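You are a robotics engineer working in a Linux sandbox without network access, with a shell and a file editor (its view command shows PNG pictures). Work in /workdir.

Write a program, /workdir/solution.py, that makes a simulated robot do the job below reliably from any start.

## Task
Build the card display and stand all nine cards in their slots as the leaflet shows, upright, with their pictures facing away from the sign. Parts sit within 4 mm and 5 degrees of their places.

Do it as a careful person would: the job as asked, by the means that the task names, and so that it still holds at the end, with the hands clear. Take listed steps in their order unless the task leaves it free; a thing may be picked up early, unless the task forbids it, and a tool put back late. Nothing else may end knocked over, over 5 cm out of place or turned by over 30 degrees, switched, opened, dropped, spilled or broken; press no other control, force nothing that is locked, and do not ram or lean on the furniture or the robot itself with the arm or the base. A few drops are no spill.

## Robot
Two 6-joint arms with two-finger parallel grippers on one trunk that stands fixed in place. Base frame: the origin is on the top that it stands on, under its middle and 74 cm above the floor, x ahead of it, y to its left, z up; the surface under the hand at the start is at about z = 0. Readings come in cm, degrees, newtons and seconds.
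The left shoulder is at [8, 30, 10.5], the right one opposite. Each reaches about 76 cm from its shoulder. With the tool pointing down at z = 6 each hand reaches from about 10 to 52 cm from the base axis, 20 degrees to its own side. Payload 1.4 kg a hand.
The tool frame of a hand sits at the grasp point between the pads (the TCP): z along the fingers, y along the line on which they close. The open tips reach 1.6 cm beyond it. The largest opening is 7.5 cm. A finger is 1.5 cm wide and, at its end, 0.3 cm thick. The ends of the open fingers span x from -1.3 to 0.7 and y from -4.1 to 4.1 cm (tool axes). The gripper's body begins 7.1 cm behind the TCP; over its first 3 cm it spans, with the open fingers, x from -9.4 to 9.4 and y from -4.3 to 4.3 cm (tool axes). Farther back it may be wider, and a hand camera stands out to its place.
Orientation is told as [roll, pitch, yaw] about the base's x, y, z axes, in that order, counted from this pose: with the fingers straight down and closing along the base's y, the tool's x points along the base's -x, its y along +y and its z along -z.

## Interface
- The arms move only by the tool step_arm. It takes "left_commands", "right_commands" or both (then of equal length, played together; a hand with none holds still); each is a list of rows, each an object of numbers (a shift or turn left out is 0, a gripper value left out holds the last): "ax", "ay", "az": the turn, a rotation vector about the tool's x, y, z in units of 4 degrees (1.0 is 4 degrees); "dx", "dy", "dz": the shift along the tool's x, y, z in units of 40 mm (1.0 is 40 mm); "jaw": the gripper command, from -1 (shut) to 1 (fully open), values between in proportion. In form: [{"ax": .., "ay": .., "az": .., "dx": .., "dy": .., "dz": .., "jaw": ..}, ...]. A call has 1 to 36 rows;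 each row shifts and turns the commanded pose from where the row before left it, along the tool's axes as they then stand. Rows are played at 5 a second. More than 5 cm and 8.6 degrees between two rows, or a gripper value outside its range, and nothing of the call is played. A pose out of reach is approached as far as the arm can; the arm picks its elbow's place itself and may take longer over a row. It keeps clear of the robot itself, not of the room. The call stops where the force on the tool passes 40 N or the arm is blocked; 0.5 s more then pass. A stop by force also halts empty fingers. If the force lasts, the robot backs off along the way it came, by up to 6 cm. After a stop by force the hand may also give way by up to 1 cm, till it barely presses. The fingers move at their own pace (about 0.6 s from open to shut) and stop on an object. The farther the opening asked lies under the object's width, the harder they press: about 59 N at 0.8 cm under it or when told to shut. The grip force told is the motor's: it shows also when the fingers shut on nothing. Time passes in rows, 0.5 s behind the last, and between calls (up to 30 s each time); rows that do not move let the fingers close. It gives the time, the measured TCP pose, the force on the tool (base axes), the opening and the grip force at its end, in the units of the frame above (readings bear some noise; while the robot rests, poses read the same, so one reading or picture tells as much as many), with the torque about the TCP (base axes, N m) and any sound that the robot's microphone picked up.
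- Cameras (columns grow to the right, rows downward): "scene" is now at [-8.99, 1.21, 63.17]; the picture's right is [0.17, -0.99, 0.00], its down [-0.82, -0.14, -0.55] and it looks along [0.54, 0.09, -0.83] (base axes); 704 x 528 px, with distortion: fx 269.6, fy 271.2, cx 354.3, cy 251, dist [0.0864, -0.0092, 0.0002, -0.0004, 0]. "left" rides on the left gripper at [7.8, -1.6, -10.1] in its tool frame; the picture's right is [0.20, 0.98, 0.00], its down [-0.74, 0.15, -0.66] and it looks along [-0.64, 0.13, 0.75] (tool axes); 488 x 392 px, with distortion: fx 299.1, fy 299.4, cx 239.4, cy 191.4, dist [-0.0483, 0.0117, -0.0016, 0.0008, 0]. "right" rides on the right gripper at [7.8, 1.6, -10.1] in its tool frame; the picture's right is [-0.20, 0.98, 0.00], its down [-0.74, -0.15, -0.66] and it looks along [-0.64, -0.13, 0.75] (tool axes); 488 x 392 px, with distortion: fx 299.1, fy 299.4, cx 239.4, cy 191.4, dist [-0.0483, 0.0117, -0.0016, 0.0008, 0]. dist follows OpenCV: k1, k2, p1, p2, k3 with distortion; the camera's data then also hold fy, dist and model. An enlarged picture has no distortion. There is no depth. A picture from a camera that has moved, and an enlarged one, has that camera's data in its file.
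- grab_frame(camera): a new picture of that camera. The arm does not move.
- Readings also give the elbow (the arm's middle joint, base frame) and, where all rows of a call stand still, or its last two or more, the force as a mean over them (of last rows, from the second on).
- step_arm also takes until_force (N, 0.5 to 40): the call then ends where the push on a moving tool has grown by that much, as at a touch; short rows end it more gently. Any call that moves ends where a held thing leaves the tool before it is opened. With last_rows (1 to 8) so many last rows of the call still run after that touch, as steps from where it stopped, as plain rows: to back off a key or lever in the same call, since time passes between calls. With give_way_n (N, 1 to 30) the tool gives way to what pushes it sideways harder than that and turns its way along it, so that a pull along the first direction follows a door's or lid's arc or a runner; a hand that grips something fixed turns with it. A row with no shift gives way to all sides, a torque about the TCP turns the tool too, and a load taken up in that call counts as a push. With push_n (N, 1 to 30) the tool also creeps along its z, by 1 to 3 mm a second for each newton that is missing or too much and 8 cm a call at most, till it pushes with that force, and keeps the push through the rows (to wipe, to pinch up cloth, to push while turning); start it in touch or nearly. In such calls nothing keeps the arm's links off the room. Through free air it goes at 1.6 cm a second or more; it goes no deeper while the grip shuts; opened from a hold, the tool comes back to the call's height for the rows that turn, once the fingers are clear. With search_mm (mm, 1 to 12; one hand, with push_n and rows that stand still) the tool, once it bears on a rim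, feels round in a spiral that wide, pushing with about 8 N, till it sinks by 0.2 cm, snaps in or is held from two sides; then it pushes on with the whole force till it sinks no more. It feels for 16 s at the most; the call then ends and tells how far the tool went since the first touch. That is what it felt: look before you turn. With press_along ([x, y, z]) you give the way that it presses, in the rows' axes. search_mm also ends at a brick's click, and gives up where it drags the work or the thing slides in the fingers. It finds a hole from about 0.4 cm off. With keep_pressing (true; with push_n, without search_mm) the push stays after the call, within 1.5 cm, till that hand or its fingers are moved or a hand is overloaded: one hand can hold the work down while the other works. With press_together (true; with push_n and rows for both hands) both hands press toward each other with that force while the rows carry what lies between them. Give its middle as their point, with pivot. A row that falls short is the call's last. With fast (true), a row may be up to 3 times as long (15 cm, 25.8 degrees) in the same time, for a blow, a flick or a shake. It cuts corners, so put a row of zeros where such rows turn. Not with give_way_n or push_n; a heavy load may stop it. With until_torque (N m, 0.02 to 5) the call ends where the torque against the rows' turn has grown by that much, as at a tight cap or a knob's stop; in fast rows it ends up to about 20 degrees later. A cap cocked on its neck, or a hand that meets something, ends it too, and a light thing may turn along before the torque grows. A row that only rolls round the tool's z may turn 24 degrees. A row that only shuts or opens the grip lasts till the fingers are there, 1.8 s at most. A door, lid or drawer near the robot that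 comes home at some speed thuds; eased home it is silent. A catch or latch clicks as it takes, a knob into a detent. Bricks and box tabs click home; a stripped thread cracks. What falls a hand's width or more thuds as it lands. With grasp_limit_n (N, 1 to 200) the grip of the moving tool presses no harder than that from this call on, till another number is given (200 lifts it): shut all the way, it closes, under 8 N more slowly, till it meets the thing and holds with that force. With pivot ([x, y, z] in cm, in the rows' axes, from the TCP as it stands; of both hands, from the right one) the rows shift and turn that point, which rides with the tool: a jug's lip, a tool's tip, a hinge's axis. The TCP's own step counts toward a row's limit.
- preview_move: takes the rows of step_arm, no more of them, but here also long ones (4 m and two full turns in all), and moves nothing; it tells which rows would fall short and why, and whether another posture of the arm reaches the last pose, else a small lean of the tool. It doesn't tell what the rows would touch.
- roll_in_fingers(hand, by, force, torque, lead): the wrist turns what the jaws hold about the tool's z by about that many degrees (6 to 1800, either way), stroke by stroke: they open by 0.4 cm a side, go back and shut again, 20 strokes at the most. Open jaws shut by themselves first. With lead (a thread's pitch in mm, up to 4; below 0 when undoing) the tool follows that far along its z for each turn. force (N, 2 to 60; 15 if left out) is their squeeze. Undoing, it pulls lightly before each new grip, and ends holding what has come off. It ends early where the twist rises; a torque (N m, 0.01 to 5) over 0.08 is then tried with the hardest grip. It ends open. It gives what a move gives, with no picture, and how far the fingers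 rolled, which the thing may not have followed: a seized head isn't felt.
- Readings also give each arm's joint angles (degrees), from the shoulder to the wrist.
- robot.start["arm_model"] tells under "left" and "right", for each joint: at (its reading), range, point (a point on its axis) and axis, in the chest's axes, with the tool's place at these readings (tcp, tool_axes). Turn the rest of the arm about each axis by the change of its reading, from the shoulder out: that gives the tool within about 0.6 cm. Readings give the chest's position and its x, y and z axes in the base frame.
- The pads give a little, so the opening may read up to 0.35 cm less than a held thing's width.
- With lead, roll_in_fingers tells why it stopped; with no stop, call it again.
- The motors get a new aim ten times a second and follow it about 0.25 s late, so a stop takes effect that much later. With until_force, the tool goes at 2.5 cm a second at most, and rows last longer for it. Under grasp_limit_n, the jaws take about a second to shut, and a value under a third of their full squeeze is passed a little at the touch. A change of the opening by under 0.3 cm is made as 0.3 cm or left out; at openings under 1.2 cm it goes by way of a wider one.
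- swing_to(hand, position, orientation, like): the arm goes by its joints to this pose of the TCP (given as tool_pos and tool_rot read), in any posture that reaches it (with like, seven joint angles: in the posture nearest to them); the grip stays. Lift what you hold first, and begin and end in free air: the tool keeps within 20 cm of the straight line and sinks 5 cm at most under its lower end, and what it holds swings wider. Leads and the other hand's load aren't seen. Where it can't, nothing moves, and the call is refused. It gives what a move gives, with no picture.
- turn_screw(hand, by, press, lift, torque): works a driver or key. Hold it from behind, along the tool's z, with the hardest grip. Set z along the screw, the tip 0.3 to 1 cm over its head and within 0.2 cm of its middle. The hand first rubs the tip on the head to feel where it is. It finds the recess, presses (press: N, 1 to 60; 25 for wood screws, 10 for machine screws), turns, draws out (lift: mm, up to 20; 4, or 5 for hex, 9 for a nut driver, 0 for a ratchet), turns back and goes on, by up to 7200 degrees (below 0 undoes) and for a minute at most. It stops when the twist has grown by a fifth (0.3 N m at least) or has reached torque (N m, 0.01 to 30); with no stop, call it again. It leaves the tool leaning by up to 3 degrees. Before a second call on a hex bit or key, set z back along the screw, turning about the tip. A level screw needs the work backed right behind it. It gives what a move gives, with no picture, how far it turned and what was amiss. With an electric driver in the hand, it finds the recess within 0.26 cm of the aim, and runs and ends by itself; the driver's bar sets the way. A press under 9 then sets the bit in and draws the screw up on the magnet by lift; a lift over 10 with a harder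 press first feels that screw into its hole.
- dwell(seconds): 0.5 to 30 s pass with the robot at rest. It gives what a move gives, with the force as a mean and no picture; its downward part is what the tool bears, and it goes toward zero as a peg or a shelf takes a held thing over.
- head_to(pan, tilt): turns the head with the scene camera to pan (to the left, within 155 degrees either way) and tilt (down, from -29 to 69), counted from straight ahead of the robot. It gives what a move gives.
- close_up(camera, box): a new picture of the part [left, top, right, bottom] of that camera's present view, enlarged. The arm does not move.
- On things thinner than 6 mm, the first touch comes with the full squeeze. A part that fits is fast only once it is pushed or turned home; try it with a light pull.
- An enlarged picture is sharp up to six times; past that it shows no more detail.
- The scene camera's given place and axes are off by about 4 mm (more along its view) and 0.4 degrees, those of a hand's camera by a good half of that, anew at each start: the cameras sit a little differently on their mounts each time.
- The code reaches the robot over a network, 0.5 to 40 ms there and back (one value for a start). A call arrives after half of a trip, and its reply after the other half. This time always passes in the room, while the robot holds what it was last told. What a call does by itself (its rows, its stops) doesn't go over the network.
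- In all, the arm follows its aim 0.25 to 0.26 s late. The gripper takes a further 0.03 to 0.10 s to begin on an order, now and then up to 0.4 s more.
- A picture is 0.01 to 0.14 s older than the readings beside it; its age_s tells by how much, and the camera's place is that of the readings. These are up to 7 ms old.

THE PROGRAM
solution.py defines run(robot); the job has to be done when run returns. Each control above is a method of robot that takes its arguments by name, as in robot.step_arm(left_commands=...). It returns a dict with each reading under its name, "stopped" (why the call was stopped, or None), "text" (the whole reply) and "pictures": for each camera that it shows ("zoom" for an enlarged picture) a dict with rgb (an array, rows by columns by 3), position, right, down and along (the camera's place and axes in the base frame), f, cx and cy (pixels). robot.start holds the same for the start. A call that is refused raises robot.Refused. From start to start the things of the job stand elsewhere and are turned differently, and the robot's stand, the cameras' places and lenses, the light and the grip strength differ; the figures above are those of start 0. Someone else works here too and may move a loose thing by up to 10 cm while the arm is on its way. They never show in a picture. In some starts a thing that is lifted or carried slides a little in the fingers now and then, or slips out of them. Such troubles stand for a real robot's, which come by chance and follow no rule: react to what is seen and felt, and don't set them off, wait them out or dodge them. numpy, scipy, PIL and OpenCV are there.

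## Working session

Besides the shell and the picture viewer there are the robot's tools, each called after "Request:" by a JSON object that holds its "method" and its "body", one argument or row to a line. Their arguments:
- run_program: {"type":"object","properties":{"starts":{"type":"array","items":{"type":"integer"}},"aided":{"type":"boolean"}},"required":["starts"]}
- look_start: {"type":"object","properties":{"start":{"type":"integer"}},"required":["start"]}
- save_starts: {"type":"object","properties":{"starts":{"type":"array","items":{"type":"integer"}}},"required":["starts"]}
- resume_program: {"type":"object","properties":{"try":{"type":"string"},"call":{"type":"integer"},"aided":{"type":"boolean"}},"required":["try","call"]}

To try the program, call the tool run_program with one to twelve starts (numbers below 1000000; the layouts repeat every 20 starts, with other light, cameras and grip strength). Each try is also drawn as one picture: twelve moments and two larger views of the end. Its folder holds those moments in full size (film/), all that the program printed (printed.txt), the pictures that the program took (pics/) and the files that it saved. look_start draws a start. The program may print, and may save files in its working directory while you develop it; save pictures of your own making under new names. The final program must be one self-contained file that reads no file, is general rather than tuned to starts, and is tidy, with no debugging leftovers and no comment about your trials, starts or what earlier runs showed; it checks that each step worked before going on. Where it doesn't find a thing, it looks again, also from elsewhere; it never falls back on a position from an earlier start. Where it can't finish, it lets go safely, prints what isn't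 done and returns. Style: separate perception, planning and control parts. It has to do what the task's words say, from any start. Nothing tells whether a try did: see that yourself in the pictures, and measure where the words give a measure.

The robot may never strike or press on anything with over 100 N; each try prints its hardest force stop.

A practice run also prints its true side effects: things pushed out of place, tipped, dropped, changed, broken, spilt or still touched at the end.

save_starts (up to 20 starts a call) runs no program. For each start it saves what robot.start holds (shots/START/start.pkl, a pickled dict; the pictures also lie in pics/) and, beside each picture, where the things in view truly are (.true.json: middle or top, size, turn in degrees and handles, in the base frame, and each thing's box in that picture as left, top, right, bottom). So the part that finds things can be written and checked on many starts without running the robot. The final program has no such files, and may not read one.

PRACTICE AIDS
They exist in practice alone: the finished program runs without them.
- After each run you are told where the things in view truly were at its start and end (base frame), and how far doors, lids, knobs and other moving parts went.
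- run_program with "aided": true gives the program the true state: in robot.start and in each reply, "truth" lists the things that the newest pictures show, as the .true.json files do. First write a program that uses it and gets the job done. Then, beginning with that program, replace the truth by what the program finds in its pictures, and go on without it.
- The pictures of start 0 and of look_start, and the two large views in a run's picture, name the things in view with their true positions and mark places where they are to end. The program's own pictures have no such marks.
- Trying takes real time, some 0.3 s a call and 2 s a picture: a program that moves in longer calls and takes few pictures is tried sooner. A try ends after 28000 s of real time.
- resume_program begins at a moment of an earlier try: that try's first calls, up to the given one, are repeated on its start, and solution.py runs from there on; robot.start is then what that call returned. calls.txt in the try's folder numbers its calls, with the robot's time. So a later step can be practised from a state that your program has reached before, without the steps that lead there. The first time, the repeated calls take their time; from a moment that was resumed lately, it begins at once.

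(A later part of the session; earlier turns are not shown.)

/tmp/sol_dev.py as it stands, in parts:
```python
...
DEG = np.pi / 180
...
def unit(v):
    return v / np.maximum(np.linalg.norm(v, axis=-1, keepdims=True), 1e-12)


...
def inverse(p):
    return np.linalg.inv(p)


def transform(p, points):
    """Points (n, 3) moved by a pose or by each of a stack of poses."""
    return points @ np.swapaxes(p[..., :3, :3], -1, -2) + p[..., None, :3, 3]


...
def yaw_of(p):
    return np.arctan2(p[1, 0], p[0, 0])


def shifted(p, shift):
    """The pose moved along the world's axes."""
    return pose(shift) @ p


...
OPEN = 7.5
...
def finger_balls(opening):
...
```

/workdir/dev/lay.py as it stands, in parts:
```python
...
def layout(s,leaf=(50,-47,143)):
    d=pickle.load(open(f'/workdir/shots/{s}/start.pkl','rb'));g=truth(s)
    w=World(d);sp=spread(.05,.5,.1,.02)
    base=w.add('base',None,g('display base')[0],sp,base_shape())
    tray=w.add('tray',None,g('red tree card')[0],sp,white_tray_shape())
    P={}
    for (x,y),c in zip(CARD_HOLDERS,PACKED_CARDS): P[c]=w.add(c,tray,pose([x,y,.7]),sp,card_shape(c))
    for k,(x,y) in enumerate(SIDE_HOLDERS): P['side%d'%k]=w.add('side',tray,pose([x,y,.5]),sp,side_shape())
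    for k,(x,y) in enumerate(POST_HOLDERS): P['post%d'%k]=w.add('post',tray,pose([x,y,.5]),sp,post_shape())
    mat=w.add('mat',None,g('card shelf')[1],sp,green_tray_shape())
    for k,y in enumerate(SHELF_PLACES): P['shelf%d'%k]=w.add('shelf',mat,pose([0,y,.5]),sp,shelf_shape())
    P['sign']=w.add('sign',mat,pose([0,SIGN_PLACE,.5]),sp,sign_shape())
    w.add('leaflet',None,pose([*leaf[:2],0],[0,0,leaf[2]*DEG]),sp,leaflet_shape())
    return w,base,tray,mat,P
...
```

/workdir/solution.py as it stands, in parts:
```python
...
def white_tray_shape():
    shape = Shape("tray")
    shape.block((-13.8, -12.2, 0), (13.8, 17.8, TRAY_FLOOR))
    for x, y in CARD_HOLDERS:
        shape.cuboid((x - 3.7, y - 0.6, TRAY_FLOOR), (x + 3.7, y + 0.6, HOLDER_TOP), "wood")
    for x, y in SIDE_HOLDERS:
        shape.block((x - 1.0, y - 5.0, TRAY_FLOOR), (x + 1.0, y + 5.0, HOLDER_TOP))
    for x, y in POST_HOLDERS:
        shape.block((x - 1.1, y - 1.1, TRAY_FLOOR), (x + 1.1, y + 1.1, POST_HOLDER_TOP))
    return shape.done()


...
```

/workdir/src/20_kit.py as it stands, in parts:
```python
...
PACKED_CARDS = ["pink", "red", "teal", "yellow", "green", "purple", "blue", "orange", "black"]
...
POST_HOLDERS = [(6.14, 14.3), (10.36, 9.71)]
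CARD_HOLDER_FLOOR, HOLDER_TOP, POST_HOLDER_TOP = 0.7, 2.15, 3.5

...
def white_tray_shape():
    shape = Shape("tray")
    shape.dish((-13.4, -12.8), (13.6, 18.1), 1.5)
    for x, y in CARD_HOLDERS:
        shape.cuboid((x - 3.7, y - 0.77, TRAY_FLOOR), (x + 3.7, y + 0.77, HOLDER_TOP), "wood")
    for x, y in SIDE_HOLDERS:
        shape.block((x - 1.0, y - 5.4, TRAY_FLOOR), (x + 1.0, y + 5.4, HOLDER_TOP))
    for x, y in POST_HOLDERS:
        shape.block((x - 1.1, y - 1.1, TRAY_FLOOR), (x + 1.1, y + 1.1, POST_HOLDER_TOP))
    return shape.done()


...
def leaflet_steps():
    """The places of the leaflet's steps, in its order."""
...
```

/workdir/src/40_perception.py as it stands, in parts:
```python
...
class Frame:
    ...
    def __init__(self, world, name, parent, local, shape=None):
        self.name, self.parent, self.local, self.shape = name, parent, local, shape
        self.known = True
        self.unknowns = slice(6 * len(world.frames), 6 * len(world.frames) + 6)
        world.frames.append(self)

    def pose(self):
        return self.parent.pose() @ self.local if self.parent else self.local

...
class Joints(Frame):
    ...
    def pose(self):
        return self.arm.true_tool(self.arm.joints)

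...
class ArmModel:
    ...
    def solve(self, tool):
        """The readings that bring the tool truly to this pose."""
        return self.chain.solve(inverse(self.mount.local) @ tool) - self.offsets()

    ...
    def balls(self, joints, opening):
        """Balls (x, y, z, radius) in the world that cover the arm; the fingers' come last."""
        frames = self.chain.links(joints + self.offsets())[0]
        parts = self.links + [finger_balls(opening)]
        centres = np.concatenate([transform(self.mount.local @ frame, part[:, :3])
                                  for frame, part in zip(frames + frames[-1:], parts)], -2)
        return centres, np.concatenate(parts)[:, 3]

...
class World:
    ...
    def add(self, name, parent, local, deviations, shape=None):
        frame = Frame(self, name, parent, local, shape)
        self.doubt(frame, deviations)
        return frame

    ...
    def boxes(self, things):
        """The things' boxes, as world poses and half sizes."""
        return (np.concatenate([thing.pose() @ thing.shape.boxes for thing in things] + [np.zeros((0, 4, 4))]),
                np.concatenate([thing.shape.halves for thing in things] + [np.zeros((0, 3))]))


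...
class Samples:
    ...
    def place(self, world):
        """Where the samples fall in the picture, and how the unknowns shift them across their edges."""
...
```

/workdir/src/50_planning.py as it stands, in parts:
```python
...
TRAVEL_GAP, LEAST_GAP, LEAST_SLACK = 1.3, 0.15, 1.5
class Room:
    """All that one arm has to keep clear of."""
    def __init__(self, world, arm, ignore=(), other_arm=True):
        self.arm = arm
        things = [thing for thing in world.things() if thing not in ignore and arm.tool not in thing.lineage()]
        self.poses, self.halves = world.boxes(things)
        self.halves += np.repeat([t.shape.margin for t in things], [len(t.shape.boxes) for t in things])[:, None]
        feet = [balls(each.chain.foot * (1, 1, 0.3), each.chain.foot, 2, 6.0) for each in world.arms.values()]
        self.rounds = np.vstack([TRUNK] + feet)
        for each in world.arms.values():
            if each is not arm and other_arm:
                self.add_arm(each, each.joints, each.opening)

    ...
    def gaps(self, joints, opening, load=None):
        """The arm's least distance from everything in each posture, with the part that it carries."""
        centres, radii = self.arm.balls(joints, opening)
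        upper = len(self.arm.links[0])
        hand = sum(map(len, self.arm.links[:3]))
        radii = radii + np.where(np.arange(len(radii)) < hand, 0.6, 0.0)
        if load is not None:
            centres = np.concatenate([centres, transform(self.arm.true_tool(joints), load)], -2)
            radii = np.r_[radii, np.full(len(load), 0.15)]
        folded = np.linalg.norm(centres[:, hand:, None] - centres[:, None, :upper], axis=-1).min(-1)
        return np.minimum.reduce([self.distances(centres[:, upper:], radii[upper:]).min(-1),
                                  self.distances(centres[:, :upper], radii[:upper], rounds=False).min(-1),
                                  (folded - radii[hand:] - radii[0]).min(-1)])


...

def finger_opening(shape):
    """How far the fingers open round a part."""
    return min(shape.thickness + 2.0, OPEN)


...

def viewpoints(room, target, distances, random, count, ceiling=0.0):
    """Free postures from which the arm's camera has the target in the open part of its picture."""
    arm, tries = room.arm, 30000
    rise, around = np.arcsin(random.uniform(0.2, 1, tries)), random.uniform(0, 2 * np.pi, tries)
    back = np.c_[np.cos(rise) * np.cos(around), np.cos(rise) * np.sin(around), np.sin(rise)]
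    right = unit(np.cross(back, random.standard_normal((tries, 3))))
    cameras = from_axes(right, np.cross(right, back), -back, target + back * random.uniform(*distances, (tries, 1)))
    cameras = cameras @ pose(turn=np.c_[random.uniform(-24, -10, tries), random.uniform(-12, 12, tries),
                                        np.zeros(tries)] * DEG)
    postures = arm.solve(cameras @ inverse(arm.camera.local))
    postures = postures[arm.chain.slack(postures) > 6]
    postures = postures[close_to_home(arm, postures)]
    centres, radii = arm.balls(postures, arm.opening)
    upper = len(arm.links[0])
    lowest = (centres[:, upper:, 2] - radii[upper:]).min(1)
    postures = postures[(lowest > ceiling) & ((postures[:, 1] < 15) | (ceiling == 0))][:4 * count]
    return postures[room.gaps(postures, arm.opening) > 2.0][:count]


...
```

View /workdir/view/a.png

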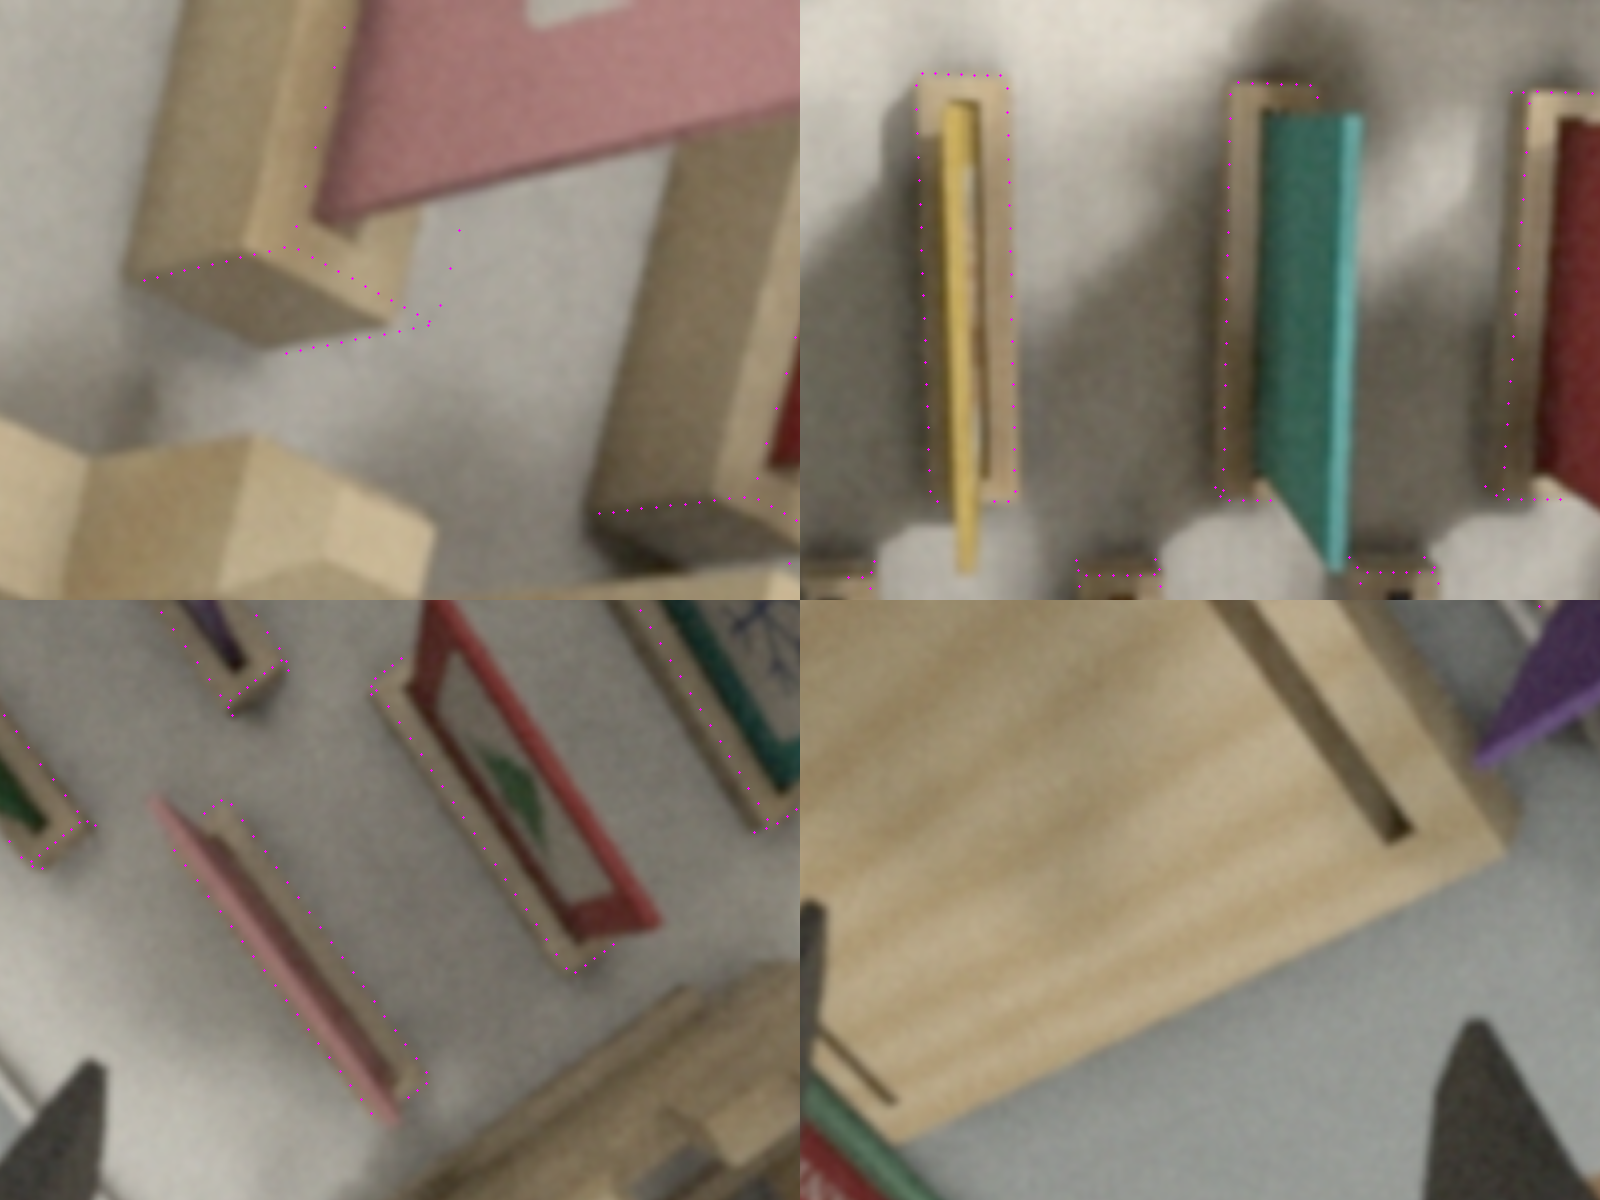

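```bash
cd /workdir; python3 - <<'E'
p='/workdir/src/20_kit.py'; s=open(p).read()
s=s.replace('0.7, 2.15, 3.5','0.7, 1.75, 3.45').replace('y - 0.77','y - 0.75').replace('y + 0.77','y + 0.75').replace('y - 5.4,','y - 5.0,').replace('y + 5.4,','y + 5.0,')
open(p,'w').write(s)

p='/workdir/src/50_planning.py'; s=open(p).read()
old=s[s.index('def finger_opening'):s.index('def viewpoints')]
new='''FINGER_ROOM = 2.0          # how much wider than a part the fingers open
PAD_POINTS = np.array([(x, 0, z) for x in (-0.5, 0.4) for z in (1.3, 0.7, 0.0, -0.7)])
MOUTH_GAP = 0.45           # how far over its mouth a part is aimed before it goes in


def finger_opening(width):
    return min(width + FINGER_ROOM, OPEN)


def box_distances(points, poses, halves):
    """How far each point is from the nearest of these boxes."""
    local = np.einsum("kij,...j->...ki", inverse(poses)[:, :3, :3], points) + inverse(poses)[:, :3, 3]
    return np.linalg.norm(np.maximum(np.abs(local) - halves, 0), axis=-1).min(-1)


class Grips:
    """Ways for one arm to hold a part: tool poses in the part's frame, widths, and how good each is."""

    def __init__(self, poses, widths, merits):
        self.poses, self.widths, self.merits = poses, widths, merits

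    @classmethod
    def of(cls, arm, shape, poses, widths):
        """Those whose pads lie well on the part while the gripper's body keeps off it."""
        body = arm.links[-1]
        gaps = (box_distances(transform(poses, body[:, :3]), shape.boxes, shape.halves) - body[:, 3]).min(1)
        overlap = (box_distances(transform(poses, PAD_POINTS), shape.boxes, shape.halves) < 0.02).mean(1)
        twist = shape.weight * np.linalg.norm(np.cross(poses[:, :3, 3] - shape.middle, poses[:, :3, 1]), axis=1) / 100
        return cls(poses, widths, -0.6 * (1 - overlap) - (twist / 0.14) ** 2)[(gaps > 0.7) & (overlap > 0.3)]

    def __len__(self):
        return len(self.poses)

    def __getitem__(self, index):
        return Grips(self.poses[index], self.widths[index], self.merits[index])


class Station:
    """Each grip's worth where a part is taken or left, with the tool's pose and its way off with open fingers."""

    def __init__(self, room, shape, where, depth, grips):
        arm, count = room.arm, len(grips)
        tools = (where @ shape.turns[:, None] @ grips.poses).reshape(-1, 4, 4)
        widths, rise = np.tile(grips.widths, len(shape.turns)), (depth + MOUTH_GAP) * Z
        slack = np.minimum(*(arm.chain.slack(arm.solve(each)) for each in (tools, shifted(tools, rise))))
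        ranks = np.argsort(np.argsort(-np.minimum(slack, 30).reshape(-1, count), 0), 0).ravel()
        gaps, exits = np.full(len(tools), -9.0), np.zeros((len(tools), 3))
        for width in np.unique(widths):
            chosen = np.flatnonzero((slack > LEAST_SLACK) & (ranks < 12) & (widths == width))
            gaps[chosen], exits[chosen] = self.clearances(room, tools[chosen], width, rise)
        merits = np.where(gaps > LEAST_GAP, -0.25 / np.maximum(gaps, 0.1) - 3.0 / np.clip(slack, 1, 15), -np.inf)
        best = merits.reshape(-1, count).argmax(0) * count + np.arange(count)
        self.merits, self.tools, self.exits = merits[best], tools[best], exits[best]

    @staticmethod
    def clearances(room, tools, width, rise):
        arm, opening = room.arm, finger_opening(width)
        gaps, exits = room.gaps(arm.solve(tools), opening), np.zeros((len(tools), 3))
        for share in (0.5, 1.0):
            free = gaps > LEAST_GAP
            gaps[free] = np.minimum(gaps[free], room.gaps(arm.solve(shifted(tools[free], share * rise)), width))
        back, best = -tools[:, :3, 2], np.full(len(tools), -9.0)
        for way in (back, unit(back + Z), unit(back * (1, 1, 0.1)), unit(back * (1, 1, 0) + 3 * Z)):
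            postures = [arm.solve(shifted(tools, length * way)) for length in (2, 4)]
            open_to_try = np.flatnonzero((gaps > LEAST_GAP) & (best < 0.8) & (arm.chain.slack(postures[1]) > LEAST_SLACK))
            rating = np.minimum(*(room.gaps(each[open_to_try], opening) for each in postures))
            better = rating > best[open_to_try] + 0.1
            exits[open_to_try[better]], best[open_to_try[better]] = way[open_to_try[better]], rating[better]
        return np.minimum(gaps, best + 0.1), exits


def straight_way(room, tool, direction, least, most, opening, load=None):
    """Postures along a straight line: this far at least, and on while there is room."""
    lengths = np.linspace(0, most, 2 + int(most / 0.5))
    postures = room.arm.solve(shifted(tool, np.outer(lengths, direction)))
    slack = room.arm.chain.slack(postures)
    gaps = room.gaps(np.nan_to_num(postures), opening, load)
    fine = (slack > 0.5) & ((lengths <= least + 0.01) | (gaps > np.minimum(np.maximum.accumulate(gaps), 1.0) - 0.05))
    return postures[:max(1, int(np.cumprod(fine).sum()))]


class GripperSpace:
    """How far each point near a gripper is from it, so that two grips on one part are quickly compared."""
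    LOW, HIGH, CELL = np.array([-18.0, -10, -30]), np.array([16.0, 10, 8]), 0.5

    def __init__(self, arm, opening):
        wrist = balls((-4.4, 0, -20), (-4.4, 0, -24), 2, 6.0)
        self.balls = np.vstack([arm.links[-1], finger_balls(opening), wrist])
        axes = [np.arange(low, high, self.CELL, dtype=np.float32) for low, high in zip(self.LOW, self.HIGH)]
        self.field = np.full([len(axis) for axis in axes], 9, np.float32)
        for *centre, radius in self.balls.astype(np.float32):
            x, y, z = np.ix_(*((axis - at) ** 2 for axis, at in zip(axes, centre)))
            np.minimum(self.field, np.sqrt(x + y + z) - radius, out=self.field)

    def gaps(self, poses, other, other_poses):
        """The gap between the grippers for each pair of tool poses."""
        result = np.zeros((len(poses), len(other_poses)))
        points = transform(other_poses, other.balls[:, :3]).astype(np.float32)
        for row, to_tool in zip(result, inverse(poses).astype(np.float32)):
            cells = np.rint((points @ to_tool[:3, :3].T + (to_tool[:3, 3] - self.LOW)) / self.CELL).astype(int)
            cells = np.clip(cells, 0, np.array(self.field.shape) - 1)
            row[:] = (self.field[cells[..., 0], cells[..., 1], cells[..., 2]] - other.balls[:, 3]).min(1)
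        return result


MEETING_LOW, MEETING_HIGH = np.array([18.0, -22, 16]), np.array([48.0, 22, 46])
HANDOVER_COST, MOST_GRIPS = 1.3, 130


class Leg:
    """One arm's share in moving a part: its grip, and the part's pose when it takes over from the other arm."""

    def __init__(self, arm, grip, width):
        self.arm, self.grip, self.width, self.meeting = arm, grip, width, None


class TransferPlanner:
    """Chooses the grips, and the handovers between them, that get a part from where it is to where it belongs."""

    def __init__(self, world, random):
        self.world, self.random = world, random
        self.arms = list(world.arms.values())
        self.spaces, self.grips = {}, {}

    def space(self, arm, width):
        if (arm, width) not in self.spaces:
            self.spaces[arm, width] = GripperSpace(arm, finger_opening(width))
        return self.spaces[arm, width]

    def all_grips(self, arm, shape):
        if (arm, shape) not in self.grips:
            self.grips[arm, shape] = Grips.of(arm, shape, shape.grips, shape.widths)
        return self.grips[arm, shape]

    def rated(self, arm, part, where, depth, grips):
        room = Room(self.world, arm, [part], other_arm=False)
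        merits = Station(room, part.shape, where, depth, grips).merits if len(grips) else 0.0
        return Grips(grips.poses, grips.widths, grips.merits + merits)

    def some(self, grips):
        """The better grips, with chance in the choice so that they differ."""
        order = np.argsort(-grips.merits - self.random.uniform(0, 1, len(grips)))[:MOST_GRIPS]
        return grips[order[np.isfinite(grips.merits[order])]]

    def plan(self, part, where, depth, held_width=None):
        """The legs of the best way found, with its merit."""
        shape, options, starts, ends = part.shape, [], {}, {}
        for arm in self.arms:
            grips = self.all_grips(arm, shape)
            ends[arm] = self.rated(arm, part, where, depth, grips)
            if held_width is None:
                starts[arm] = self.rated(arm, part, part.pose(), part.depth, grips)
                direct = Grips(grips.poses, grips.widths, starts[arm].merits + ends[arm].merits - grips.merits)
            elif part.parent is arm.tool:
                starts[arm] = Grips(inverse(part.local)[None], np.array([held_width]), np.zeros(1))
                direct = self.rated(arm, part, where, depth, starts[arm])
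            else:
                continue
            best = direct.merits.argmax()
            options.append((direct.merits[best], [Leg(arm, direct.poses[best], direct.widths[best])]))
        merit, legs = max(options, key=lambda option: option[0])
        stages = {arm: [self.some(grips)] for arm, grips in starts.items() if np.isfinite(grips.merits).any()}
        for count in (1, 2, 3):
            for first, before in stages.items():
                arms = [self.arms[(self.arms.index(first) + k) % 2] for k in range(count + 1)]
                if count > 1:
                    before.append(self.some(self.between(arms[-2], shape, before[-1], arms[-3])))
                bound = before[0].merits.max() + ends[arms[-1]].merits.max(initial=-np.inf) - count * HANDOVER_COST
                if bound > merit:
                    found = self.chain(part, arms, before + [self.some(ends[arms[-1]])], merit)
                    merit, legs = found or (merit, legs)
        return merit, legs if np.isfinite(merit) else None

    def between(self, arm, shape, before, giver):
        """Grips that may serve on the way, rated by the room that they leave to the giver's."""
        grips = self.all_grips(arm, shape)
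        grips = grips[self.random.permutation(len(grips))[:3 * MOST_GRIPS]]
        fits = self.pairings(giver, before[:20], arm, grips)
        return Grips(grips.poses, grips.widths, np.where(np.isfinite(fits).any(0), grips.merits, -np.inf))

    def pairings(self, giver, given, taker, taken):
        """The merit of each handover from one of these grips to one of those."""
        gaps = np.zeros((len(given), len(taken)))
        for width, other_width in itertools.product(np.unique(given.widths), np.unique(taken.widths)):
            rows, columns = np.flatnonzero(given.widths == width), np.flatnonzero(taken.widths == other_width)
            gaps[np.ix_(rows, columns)] = self.space(giver, width).gaps(
                given.poses[rows], self.space(taker, other_width), taken.poses[columns])
        return np.where(gaps > 0.8, -0.5 / np.clip(gaps, 0.8, 3.0) - HANDOVER_COST, -np.inf)

    def chain(self, part, arms, stages, floor):
        """The best run of grips, one from each stage, for whose handovers the arms can meet."""
        if not all(map(len, stages)):
            return None
        tables = [self.pairings(arms[k], stages[k], arms[k + 1], stages[k + 1]) for k in range(len(arms) - 1)]
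        for _ in range(12):
            totals, choices = stages[0].merits, []
            for table, stage in zip(tables, stages[1:]):
                choices.append((totals[:, None] + table).argmax(0))
                totals = (totals[:, None] + table).max(0) + stage.merits
            if totals.max() <= floor:
                return None
            picks = [totals.argmax()]
            for choice in choices[::-1]:
                picks.insert(0, choice[picks[0]])
            legs = [Leg(arm, stage.poses[k], stage.widths[k]) for arm, stage, k in zip(arms, stages, picks)]
            for k, (giver, taker) in enumerate(zip(legs, legs[1:])):
                taker.meeting = self.meeting(part, giver, taker)
                if taker.meeting is None:
                    alike = [np.abs(stage.poses[:, :3, :3] - leg.grip[:3, :3]).max((1, 2)) < 0.3
                             for stage, leg in ((stages[k], giver), (stages[k + 1], taker))]
                    tables[k][np.ix_(*alike)] = -np.inf
                    break
            else:
                return totals.max(), legs
        return None

    def meeting(self, part, giver, taker, tries=25000):
        """A pose of the part in the air at which both arms reach their grips with room to spare."""
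        poses = pose(self.random.uniform(MEETING_LOW, MEETING_HIGH, (tries, 3)),
                     Rotation.random(tries, self.random).as_rotvec()) @ pose(-part.shape.middle)
        merits = np.zeros(tries)
        for back, leg in itertools.product((0, 5), (giver, taker)):
            slack = leg.arm.chain.slack(leg.arm.solve(poses @ leg.grip @ pose(-back * Z)))
            poses, merits = poses[slack > 5], (merits - 1 / np.clip(slack, 1, 20))[slack > 5]
        merits -= 0.003 * poses[:, 2, 3]
        for where in poses[np.argsort(-merits)[:60]]:
            if all(self.has_room(part, where, *legs) for legs in ((giver, taker), (taker, giver))):
                return where
        return None

    def has_room(self, part, where, leg, other_leg):
        arm, other = leg.arm, other_leg.arm
        room, opening = Room(self.world, arm, [part], other_arm=False), finger_opening(leg.width)
        postures = arm.solve(where @ leg.grip @ pose(np.outer((0, -5), Z)))
        if room.gaps(postures, opening, transform(inverse(leg.grip), part.shape.skin)).min() < 2.5:
            return False
        (centres, radii), (others, other_radii) = (arm.balls(postures, opening),
                                                   other.balls(other.solve(where @ other_leg.grip), opening))
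        links = sum(map(len, arm.links[:3]))
        gaps = np.linalg.norm(centres[:, :links, None] - others, axis=-1) - radii[:links, None] - other_radii
        return gaps.min() > 2.5 and box_distances(transform(inverse(where), centres[0, :links]), part.shape.boxes,
                                                  part.shape.halves).min() > 6.5


def aim_for(place, base):
    """Where a part has to go: its place, moved along with the parts that it sits on."""
    nominal = base.pose() @ place.local
    wanted = transform(nominal, place.ends)
    actual = np.array([point if support is None else
                       transform(support.part.pose() @ inverse(base.pose() @ support.local), point[None])[0]
                       for point, support in zip(wanted, place.supports)])
    turn = np.cross(unit(wanted[1] - wanted[0]), unit(actual[1] - actual[0]))
    return pose(actual.mean(0), turn) @ pose(-wanted.mean(0)) @ nominal


'''
s=s.replace(old,new)
s=s.replace('''        self.poses, self.halves = world.boxes(things)
''','''        self.poses, self.halves = world.boxes(things)
''')
s=s.replace('''        """The arm's least distance from everything in each posture, with the part that it carries."""
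''','''        """The arm's least distance from everything in each posture, with the part that it carries."""
        if not len(joints):
            return np.zeros(0)
''')
open(p,'w').write(s)

p='/workdir/src/40_perception.py'; s=open(p).read()
s=s.replace('''        self.known = True
        self.unknowns''','''        self.known = True
        self.depth = 0.0        # how deep a part stands in what holds it
        self.unknowns''')
open(p,'w').write(s)
E
cd dev; python3 - <<'E'
s=open('lay.py').read()
s=s.replace("    w.add('leaflet'","    for n,f in P.items(): f.depth=1.25 if n[:4]=='side' else 2.95 if n[:4]=='post' else 0 if n[:4] in('shel','sign') else 1.05\n    w.add('leaflet'")
open('lay.py','w').write(s)
E
cat > t3.py <<'E'
from lay import *
def lean(g): return np.degrees(np.arctan2(g[0,2]+g[1,2],-g[2,2]))
def whole(s,basepose=None,verbose=True,only=None,leaf=(50,-47,143)):
    w,base,tray,mat,P=layout(s,leaf)
    if basepose is not None: base.local=pose([*basepose[:2],0],basepose[2]*DEG*Z)
    if verbose: print('layout',s,np.round(yaw_of(base.local)/DEG),base.local[:2,3])
    tp=TransferPlanner(w,np.random.default_rng(0)); free=list(P.values()); out=[]
    for n,f in P.items():
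        if n in PACKED_CARDS: f.name=n+' card'
    for group in leaflet_steps():
        group=sorted(group,key=lambda p:-np.linalg.norm((base.pose()@p.local)[:2,3]-(8,-30)))
        for pl in group:
            t=time.time(); c=[f for f in free if f.name==pl.kind]
            if pl.kind=='shelf': c=c[:1]
            if only and pl.kind not in only and pl.name not in only: part=c[0]
            else:
                res=[tp.plan(f,aim_for(pl,base),pl.depth) for f in c]; k=int(np.argmax([r[0] for r in res])); part=c[k]; m,legs=res[k]; out.append((m,len(legs or [])))
                if verbose: print('%-13s %5.2f'%(pl.name,m),' > '.join('%s %s %.0f'%(l.arm.hand[0],l.grip[:3,3].round(1).tolist(),lean(l.grip)) for l in legs or []),'%.1fs'%(time.time()-t))
            free.remove(part); part.parent,part.local=base,pl.local; pl.part=part
    return out
if __name__=='__main__':
    a=list(map(float,sys.argv[1:])); whole(int(a[0]),a[1:] or None)
E
python3 t3.py 7
```

```text
layout 7 59.0 [45.6 -6.1]
right side    -3.82 l [0.0, -1.0, 5.3] 18 > r [0.0, 5.5, 1.2] -102 > l [0.0, 3.5, 8.3] -24 0.9s
left side     -1.52 r [0.0, 5.5, 8.3] -36 0.2s
front shelf   -1.76 r [-3.5, 0.0, 1.9] 42 0.2s
middle shelf  -5.22 r [-7.0, 0.0, 1.9] 48 > l [0.0, 0.0, 0.8] 180 > r [-7.0, 0.0, 1.5] 12 0.2s
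back shelf     -inf  0.1s
right post    -0.77 r [0.0, 0.0, 15.0] 36 0.8s
left post     -0.73 r [0.0, 0.0, 17.5] 36 0.4s
sign          -3.85 r [-3.0, 0.0, 3.7] -36 > l [3.0, 0.0, 2.2] 174 > r [-3.0, 0.0, 2.2] 36 0.3s
yellow card   -0.66 r [-1.2, 0.0, 7.3] 36 0.3s
blue card     -0.73 r [1.2, 0.0, 7.3] 36 0.2s
red card      -0.62 r [0.0, 0.0, 7.3] 36 0.3s
purple card   -2.69 l [2.4, 0.0, 8.3] -48 > r [-2.4, 0.0, 7.3] 48 0.3s
pink card     -1.94 r [2.4, 0.0, 8.3] 60 0.3s
green card    -2.15 l [2.4, 0.0, 5.7] -48 > r [-2.4, 0.0, 7.3] 66 0.3s
black card     -inf  0.2s
teal card     -1.52 r [0.0, 0.0, 8.3] 30 0.2s
orange card   -1.66 r [2.4, 0.0, 8.3] 24 0.3s
```

```bash
cd /workdir; ls -la . src dev; wc -l src/*.py dev/*.py
```

```text
.:
total 116
drwxr-xr-x  9 agent agent  4096 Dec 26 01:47 .
drwxr-xr-x 22 root  root   4096 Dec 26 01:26 ..
drwxr-xr-x  2 agent agent  4096 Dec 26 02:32 dev
drwxr-xr-x  2 agent agent  4096 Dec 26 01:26 pics
drwxr-xr-x 25 agent agent  4096 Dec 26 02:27 runs
drwxr-xr-x 22 agent agent  4096 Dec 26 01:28 shots
-rw-r--r--  1 agent agent 74876 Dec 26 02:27 solution.py
drwxr-xr-x  2 agent agent  4096 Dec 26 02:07 src
drwxr-xr-x  3 agent agent  4096 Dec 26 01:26 start0
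drwxr-xr-x  2 agent agent  4096 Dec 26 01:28 view

dev:
total 168
drwxr-xr-x 2 agent agent  4096 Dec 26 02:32 .
drwxr-xr-x 9 agent agent  4096 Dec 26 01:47 ..
-rw-r--r-- 1 agent agent   188 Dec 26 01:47 build.py
-rw-r--r-- 1 agent agent  1725 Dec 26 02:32 dims.py
-rw-r--r-- 1 agent agent  1583 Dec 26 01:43 fr.py
-rw-r--r-- 1 agent agent  1703 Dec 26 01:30 kin.py
-rw-r--r-- 1 agent agent  1874 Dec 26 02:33 lay.py
-rw-r--r-- 1 agent agent 41714 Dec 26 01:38 r7.pkl
-rw-r--r-- 1 agent agent  1145 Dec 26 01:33 rect.py
-rw-r--r-- 1 agent agent   671 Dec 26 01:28 sheet.py
-rw-r--r-- 1 agent agent   345 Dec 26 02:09 show.py
-rw-r--r-- 1 agent agent  1564 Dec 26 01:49 t1.py
-rw-r--r-- 1 agent agent   339 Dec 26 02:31 t10.py
-rw-r--r-- 1 agent agent   550 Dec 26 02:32 t11.py
-rw-r--r-- 1 agent agent  1138 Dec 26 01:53 t2.py
-rw-r--r-- 1 agent agent  1416 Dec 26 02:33 t3.py
-rw-r--r-- 1 agent agent  1823 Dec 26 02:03 t4.py
-rw-r--r-- 1 agent agent   465 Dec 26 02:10 t5.py
-rw-r--r-- 1 agent agent   557 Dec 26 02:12 t6.py
-rw-r--r-- 1 agent agent   666 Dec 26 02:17 t7.py
-rw-r--r-- 1 agent agent  1417 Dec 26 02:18 t8.py
-rw-r--r-- 1 agent agent   493 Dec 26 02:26 t9.py
-rw-r--r-- 1 agent agent  2289 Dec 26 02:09 tools.py
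-rw-r--r-- 1 agent agent  3900 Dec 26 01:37 vis0.py
-rw-r--r-- 1 agent agent  3222 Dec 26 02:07 x_common.py
-rw-r--r-- 1 agent agent  1736 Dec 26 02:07 x_meas.py
-rw-r--r-- 1 agent agent  1493 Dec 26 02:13 x_meas2.py
-rw-r--r-- 1 agent agent   740 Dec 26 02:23 x_push.py
-rw-r--r-- 1 agent agent  2361 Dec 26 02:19 x_servo.py
-rw-r--r-- 1 agent agent  1586 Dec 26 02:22 x_servo2.py
-rw-r--r-- 1 agent agent  1659 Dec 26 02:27 x_servo3.py
-rw-r--r-- 1 agent agent  1822 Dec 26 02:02 x_survey.py

src:
total 104
drwxr-xr-x 2 agent agent  4096 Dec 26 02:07 .
drwxr-xr-x 9 agent agent  4096 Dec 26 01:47 ..
-rw-r--r-- 1 agent agent   857 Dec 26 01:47 00_head.py
-rw-r--r-- 1 agent agent  1870 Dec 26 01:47 10_geometry.py
-rw-r--r-- 1 agent agent 14289 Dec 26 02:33 20_kit.py
-rw-r--r-- 1 agent agent  7438 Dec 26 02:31 30_kinematics.py
-rw-r--r-- 1 agent agent 27589 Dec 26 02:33 40_perception.py
-rw-r--r-- 1 agent agent 23676 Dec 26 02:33 50_planning.py
-rw-r--r-- 1 agent agent  3433 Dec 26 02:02 60_control.py
-rw-r--r-- 1 agent agent  5642 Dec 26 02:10 70_task.py
    22 src/00_head.py
    65 src/10_geometry.py
   276 src/20_kit.py
   140 src/30_kinematics.py
   540 src/40_perception.py
   433 src/50_planning.py
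    71 src/60_control.py
   104 src/70_task.py
     5 dev/build.py
    37 dev/dims.py
    30 dev/fr.py
    37 dev/kin.py
    30 dev/lay.py
    21 dev/rect.py
    13 dev/sheet.py
     6 dev/show.py
    25 dev/t1.py
     6 dev/t10.py
     9 dev/t11.py
    20 dev/t2.py
    22 dev/t3.py
    33 dev/t4.py
     9 dev/t5.py
     9 dev/t6.py
    11 dev/t7.py
    29 dev/t8.py
     7 dev/t9.py
    38 dev/tools.py
    67 dev/vis0.py
    61 dev/x_common.py
    28 dev/x_meas.py
    25 dev/x_meas2.py
    13 dev/x_push.py
    37 dev/x_servo.py
    29 dev/x_servo2.py
    30 dev/x_servo3.py
    34 dev/x_survey.py
  2372 total
```

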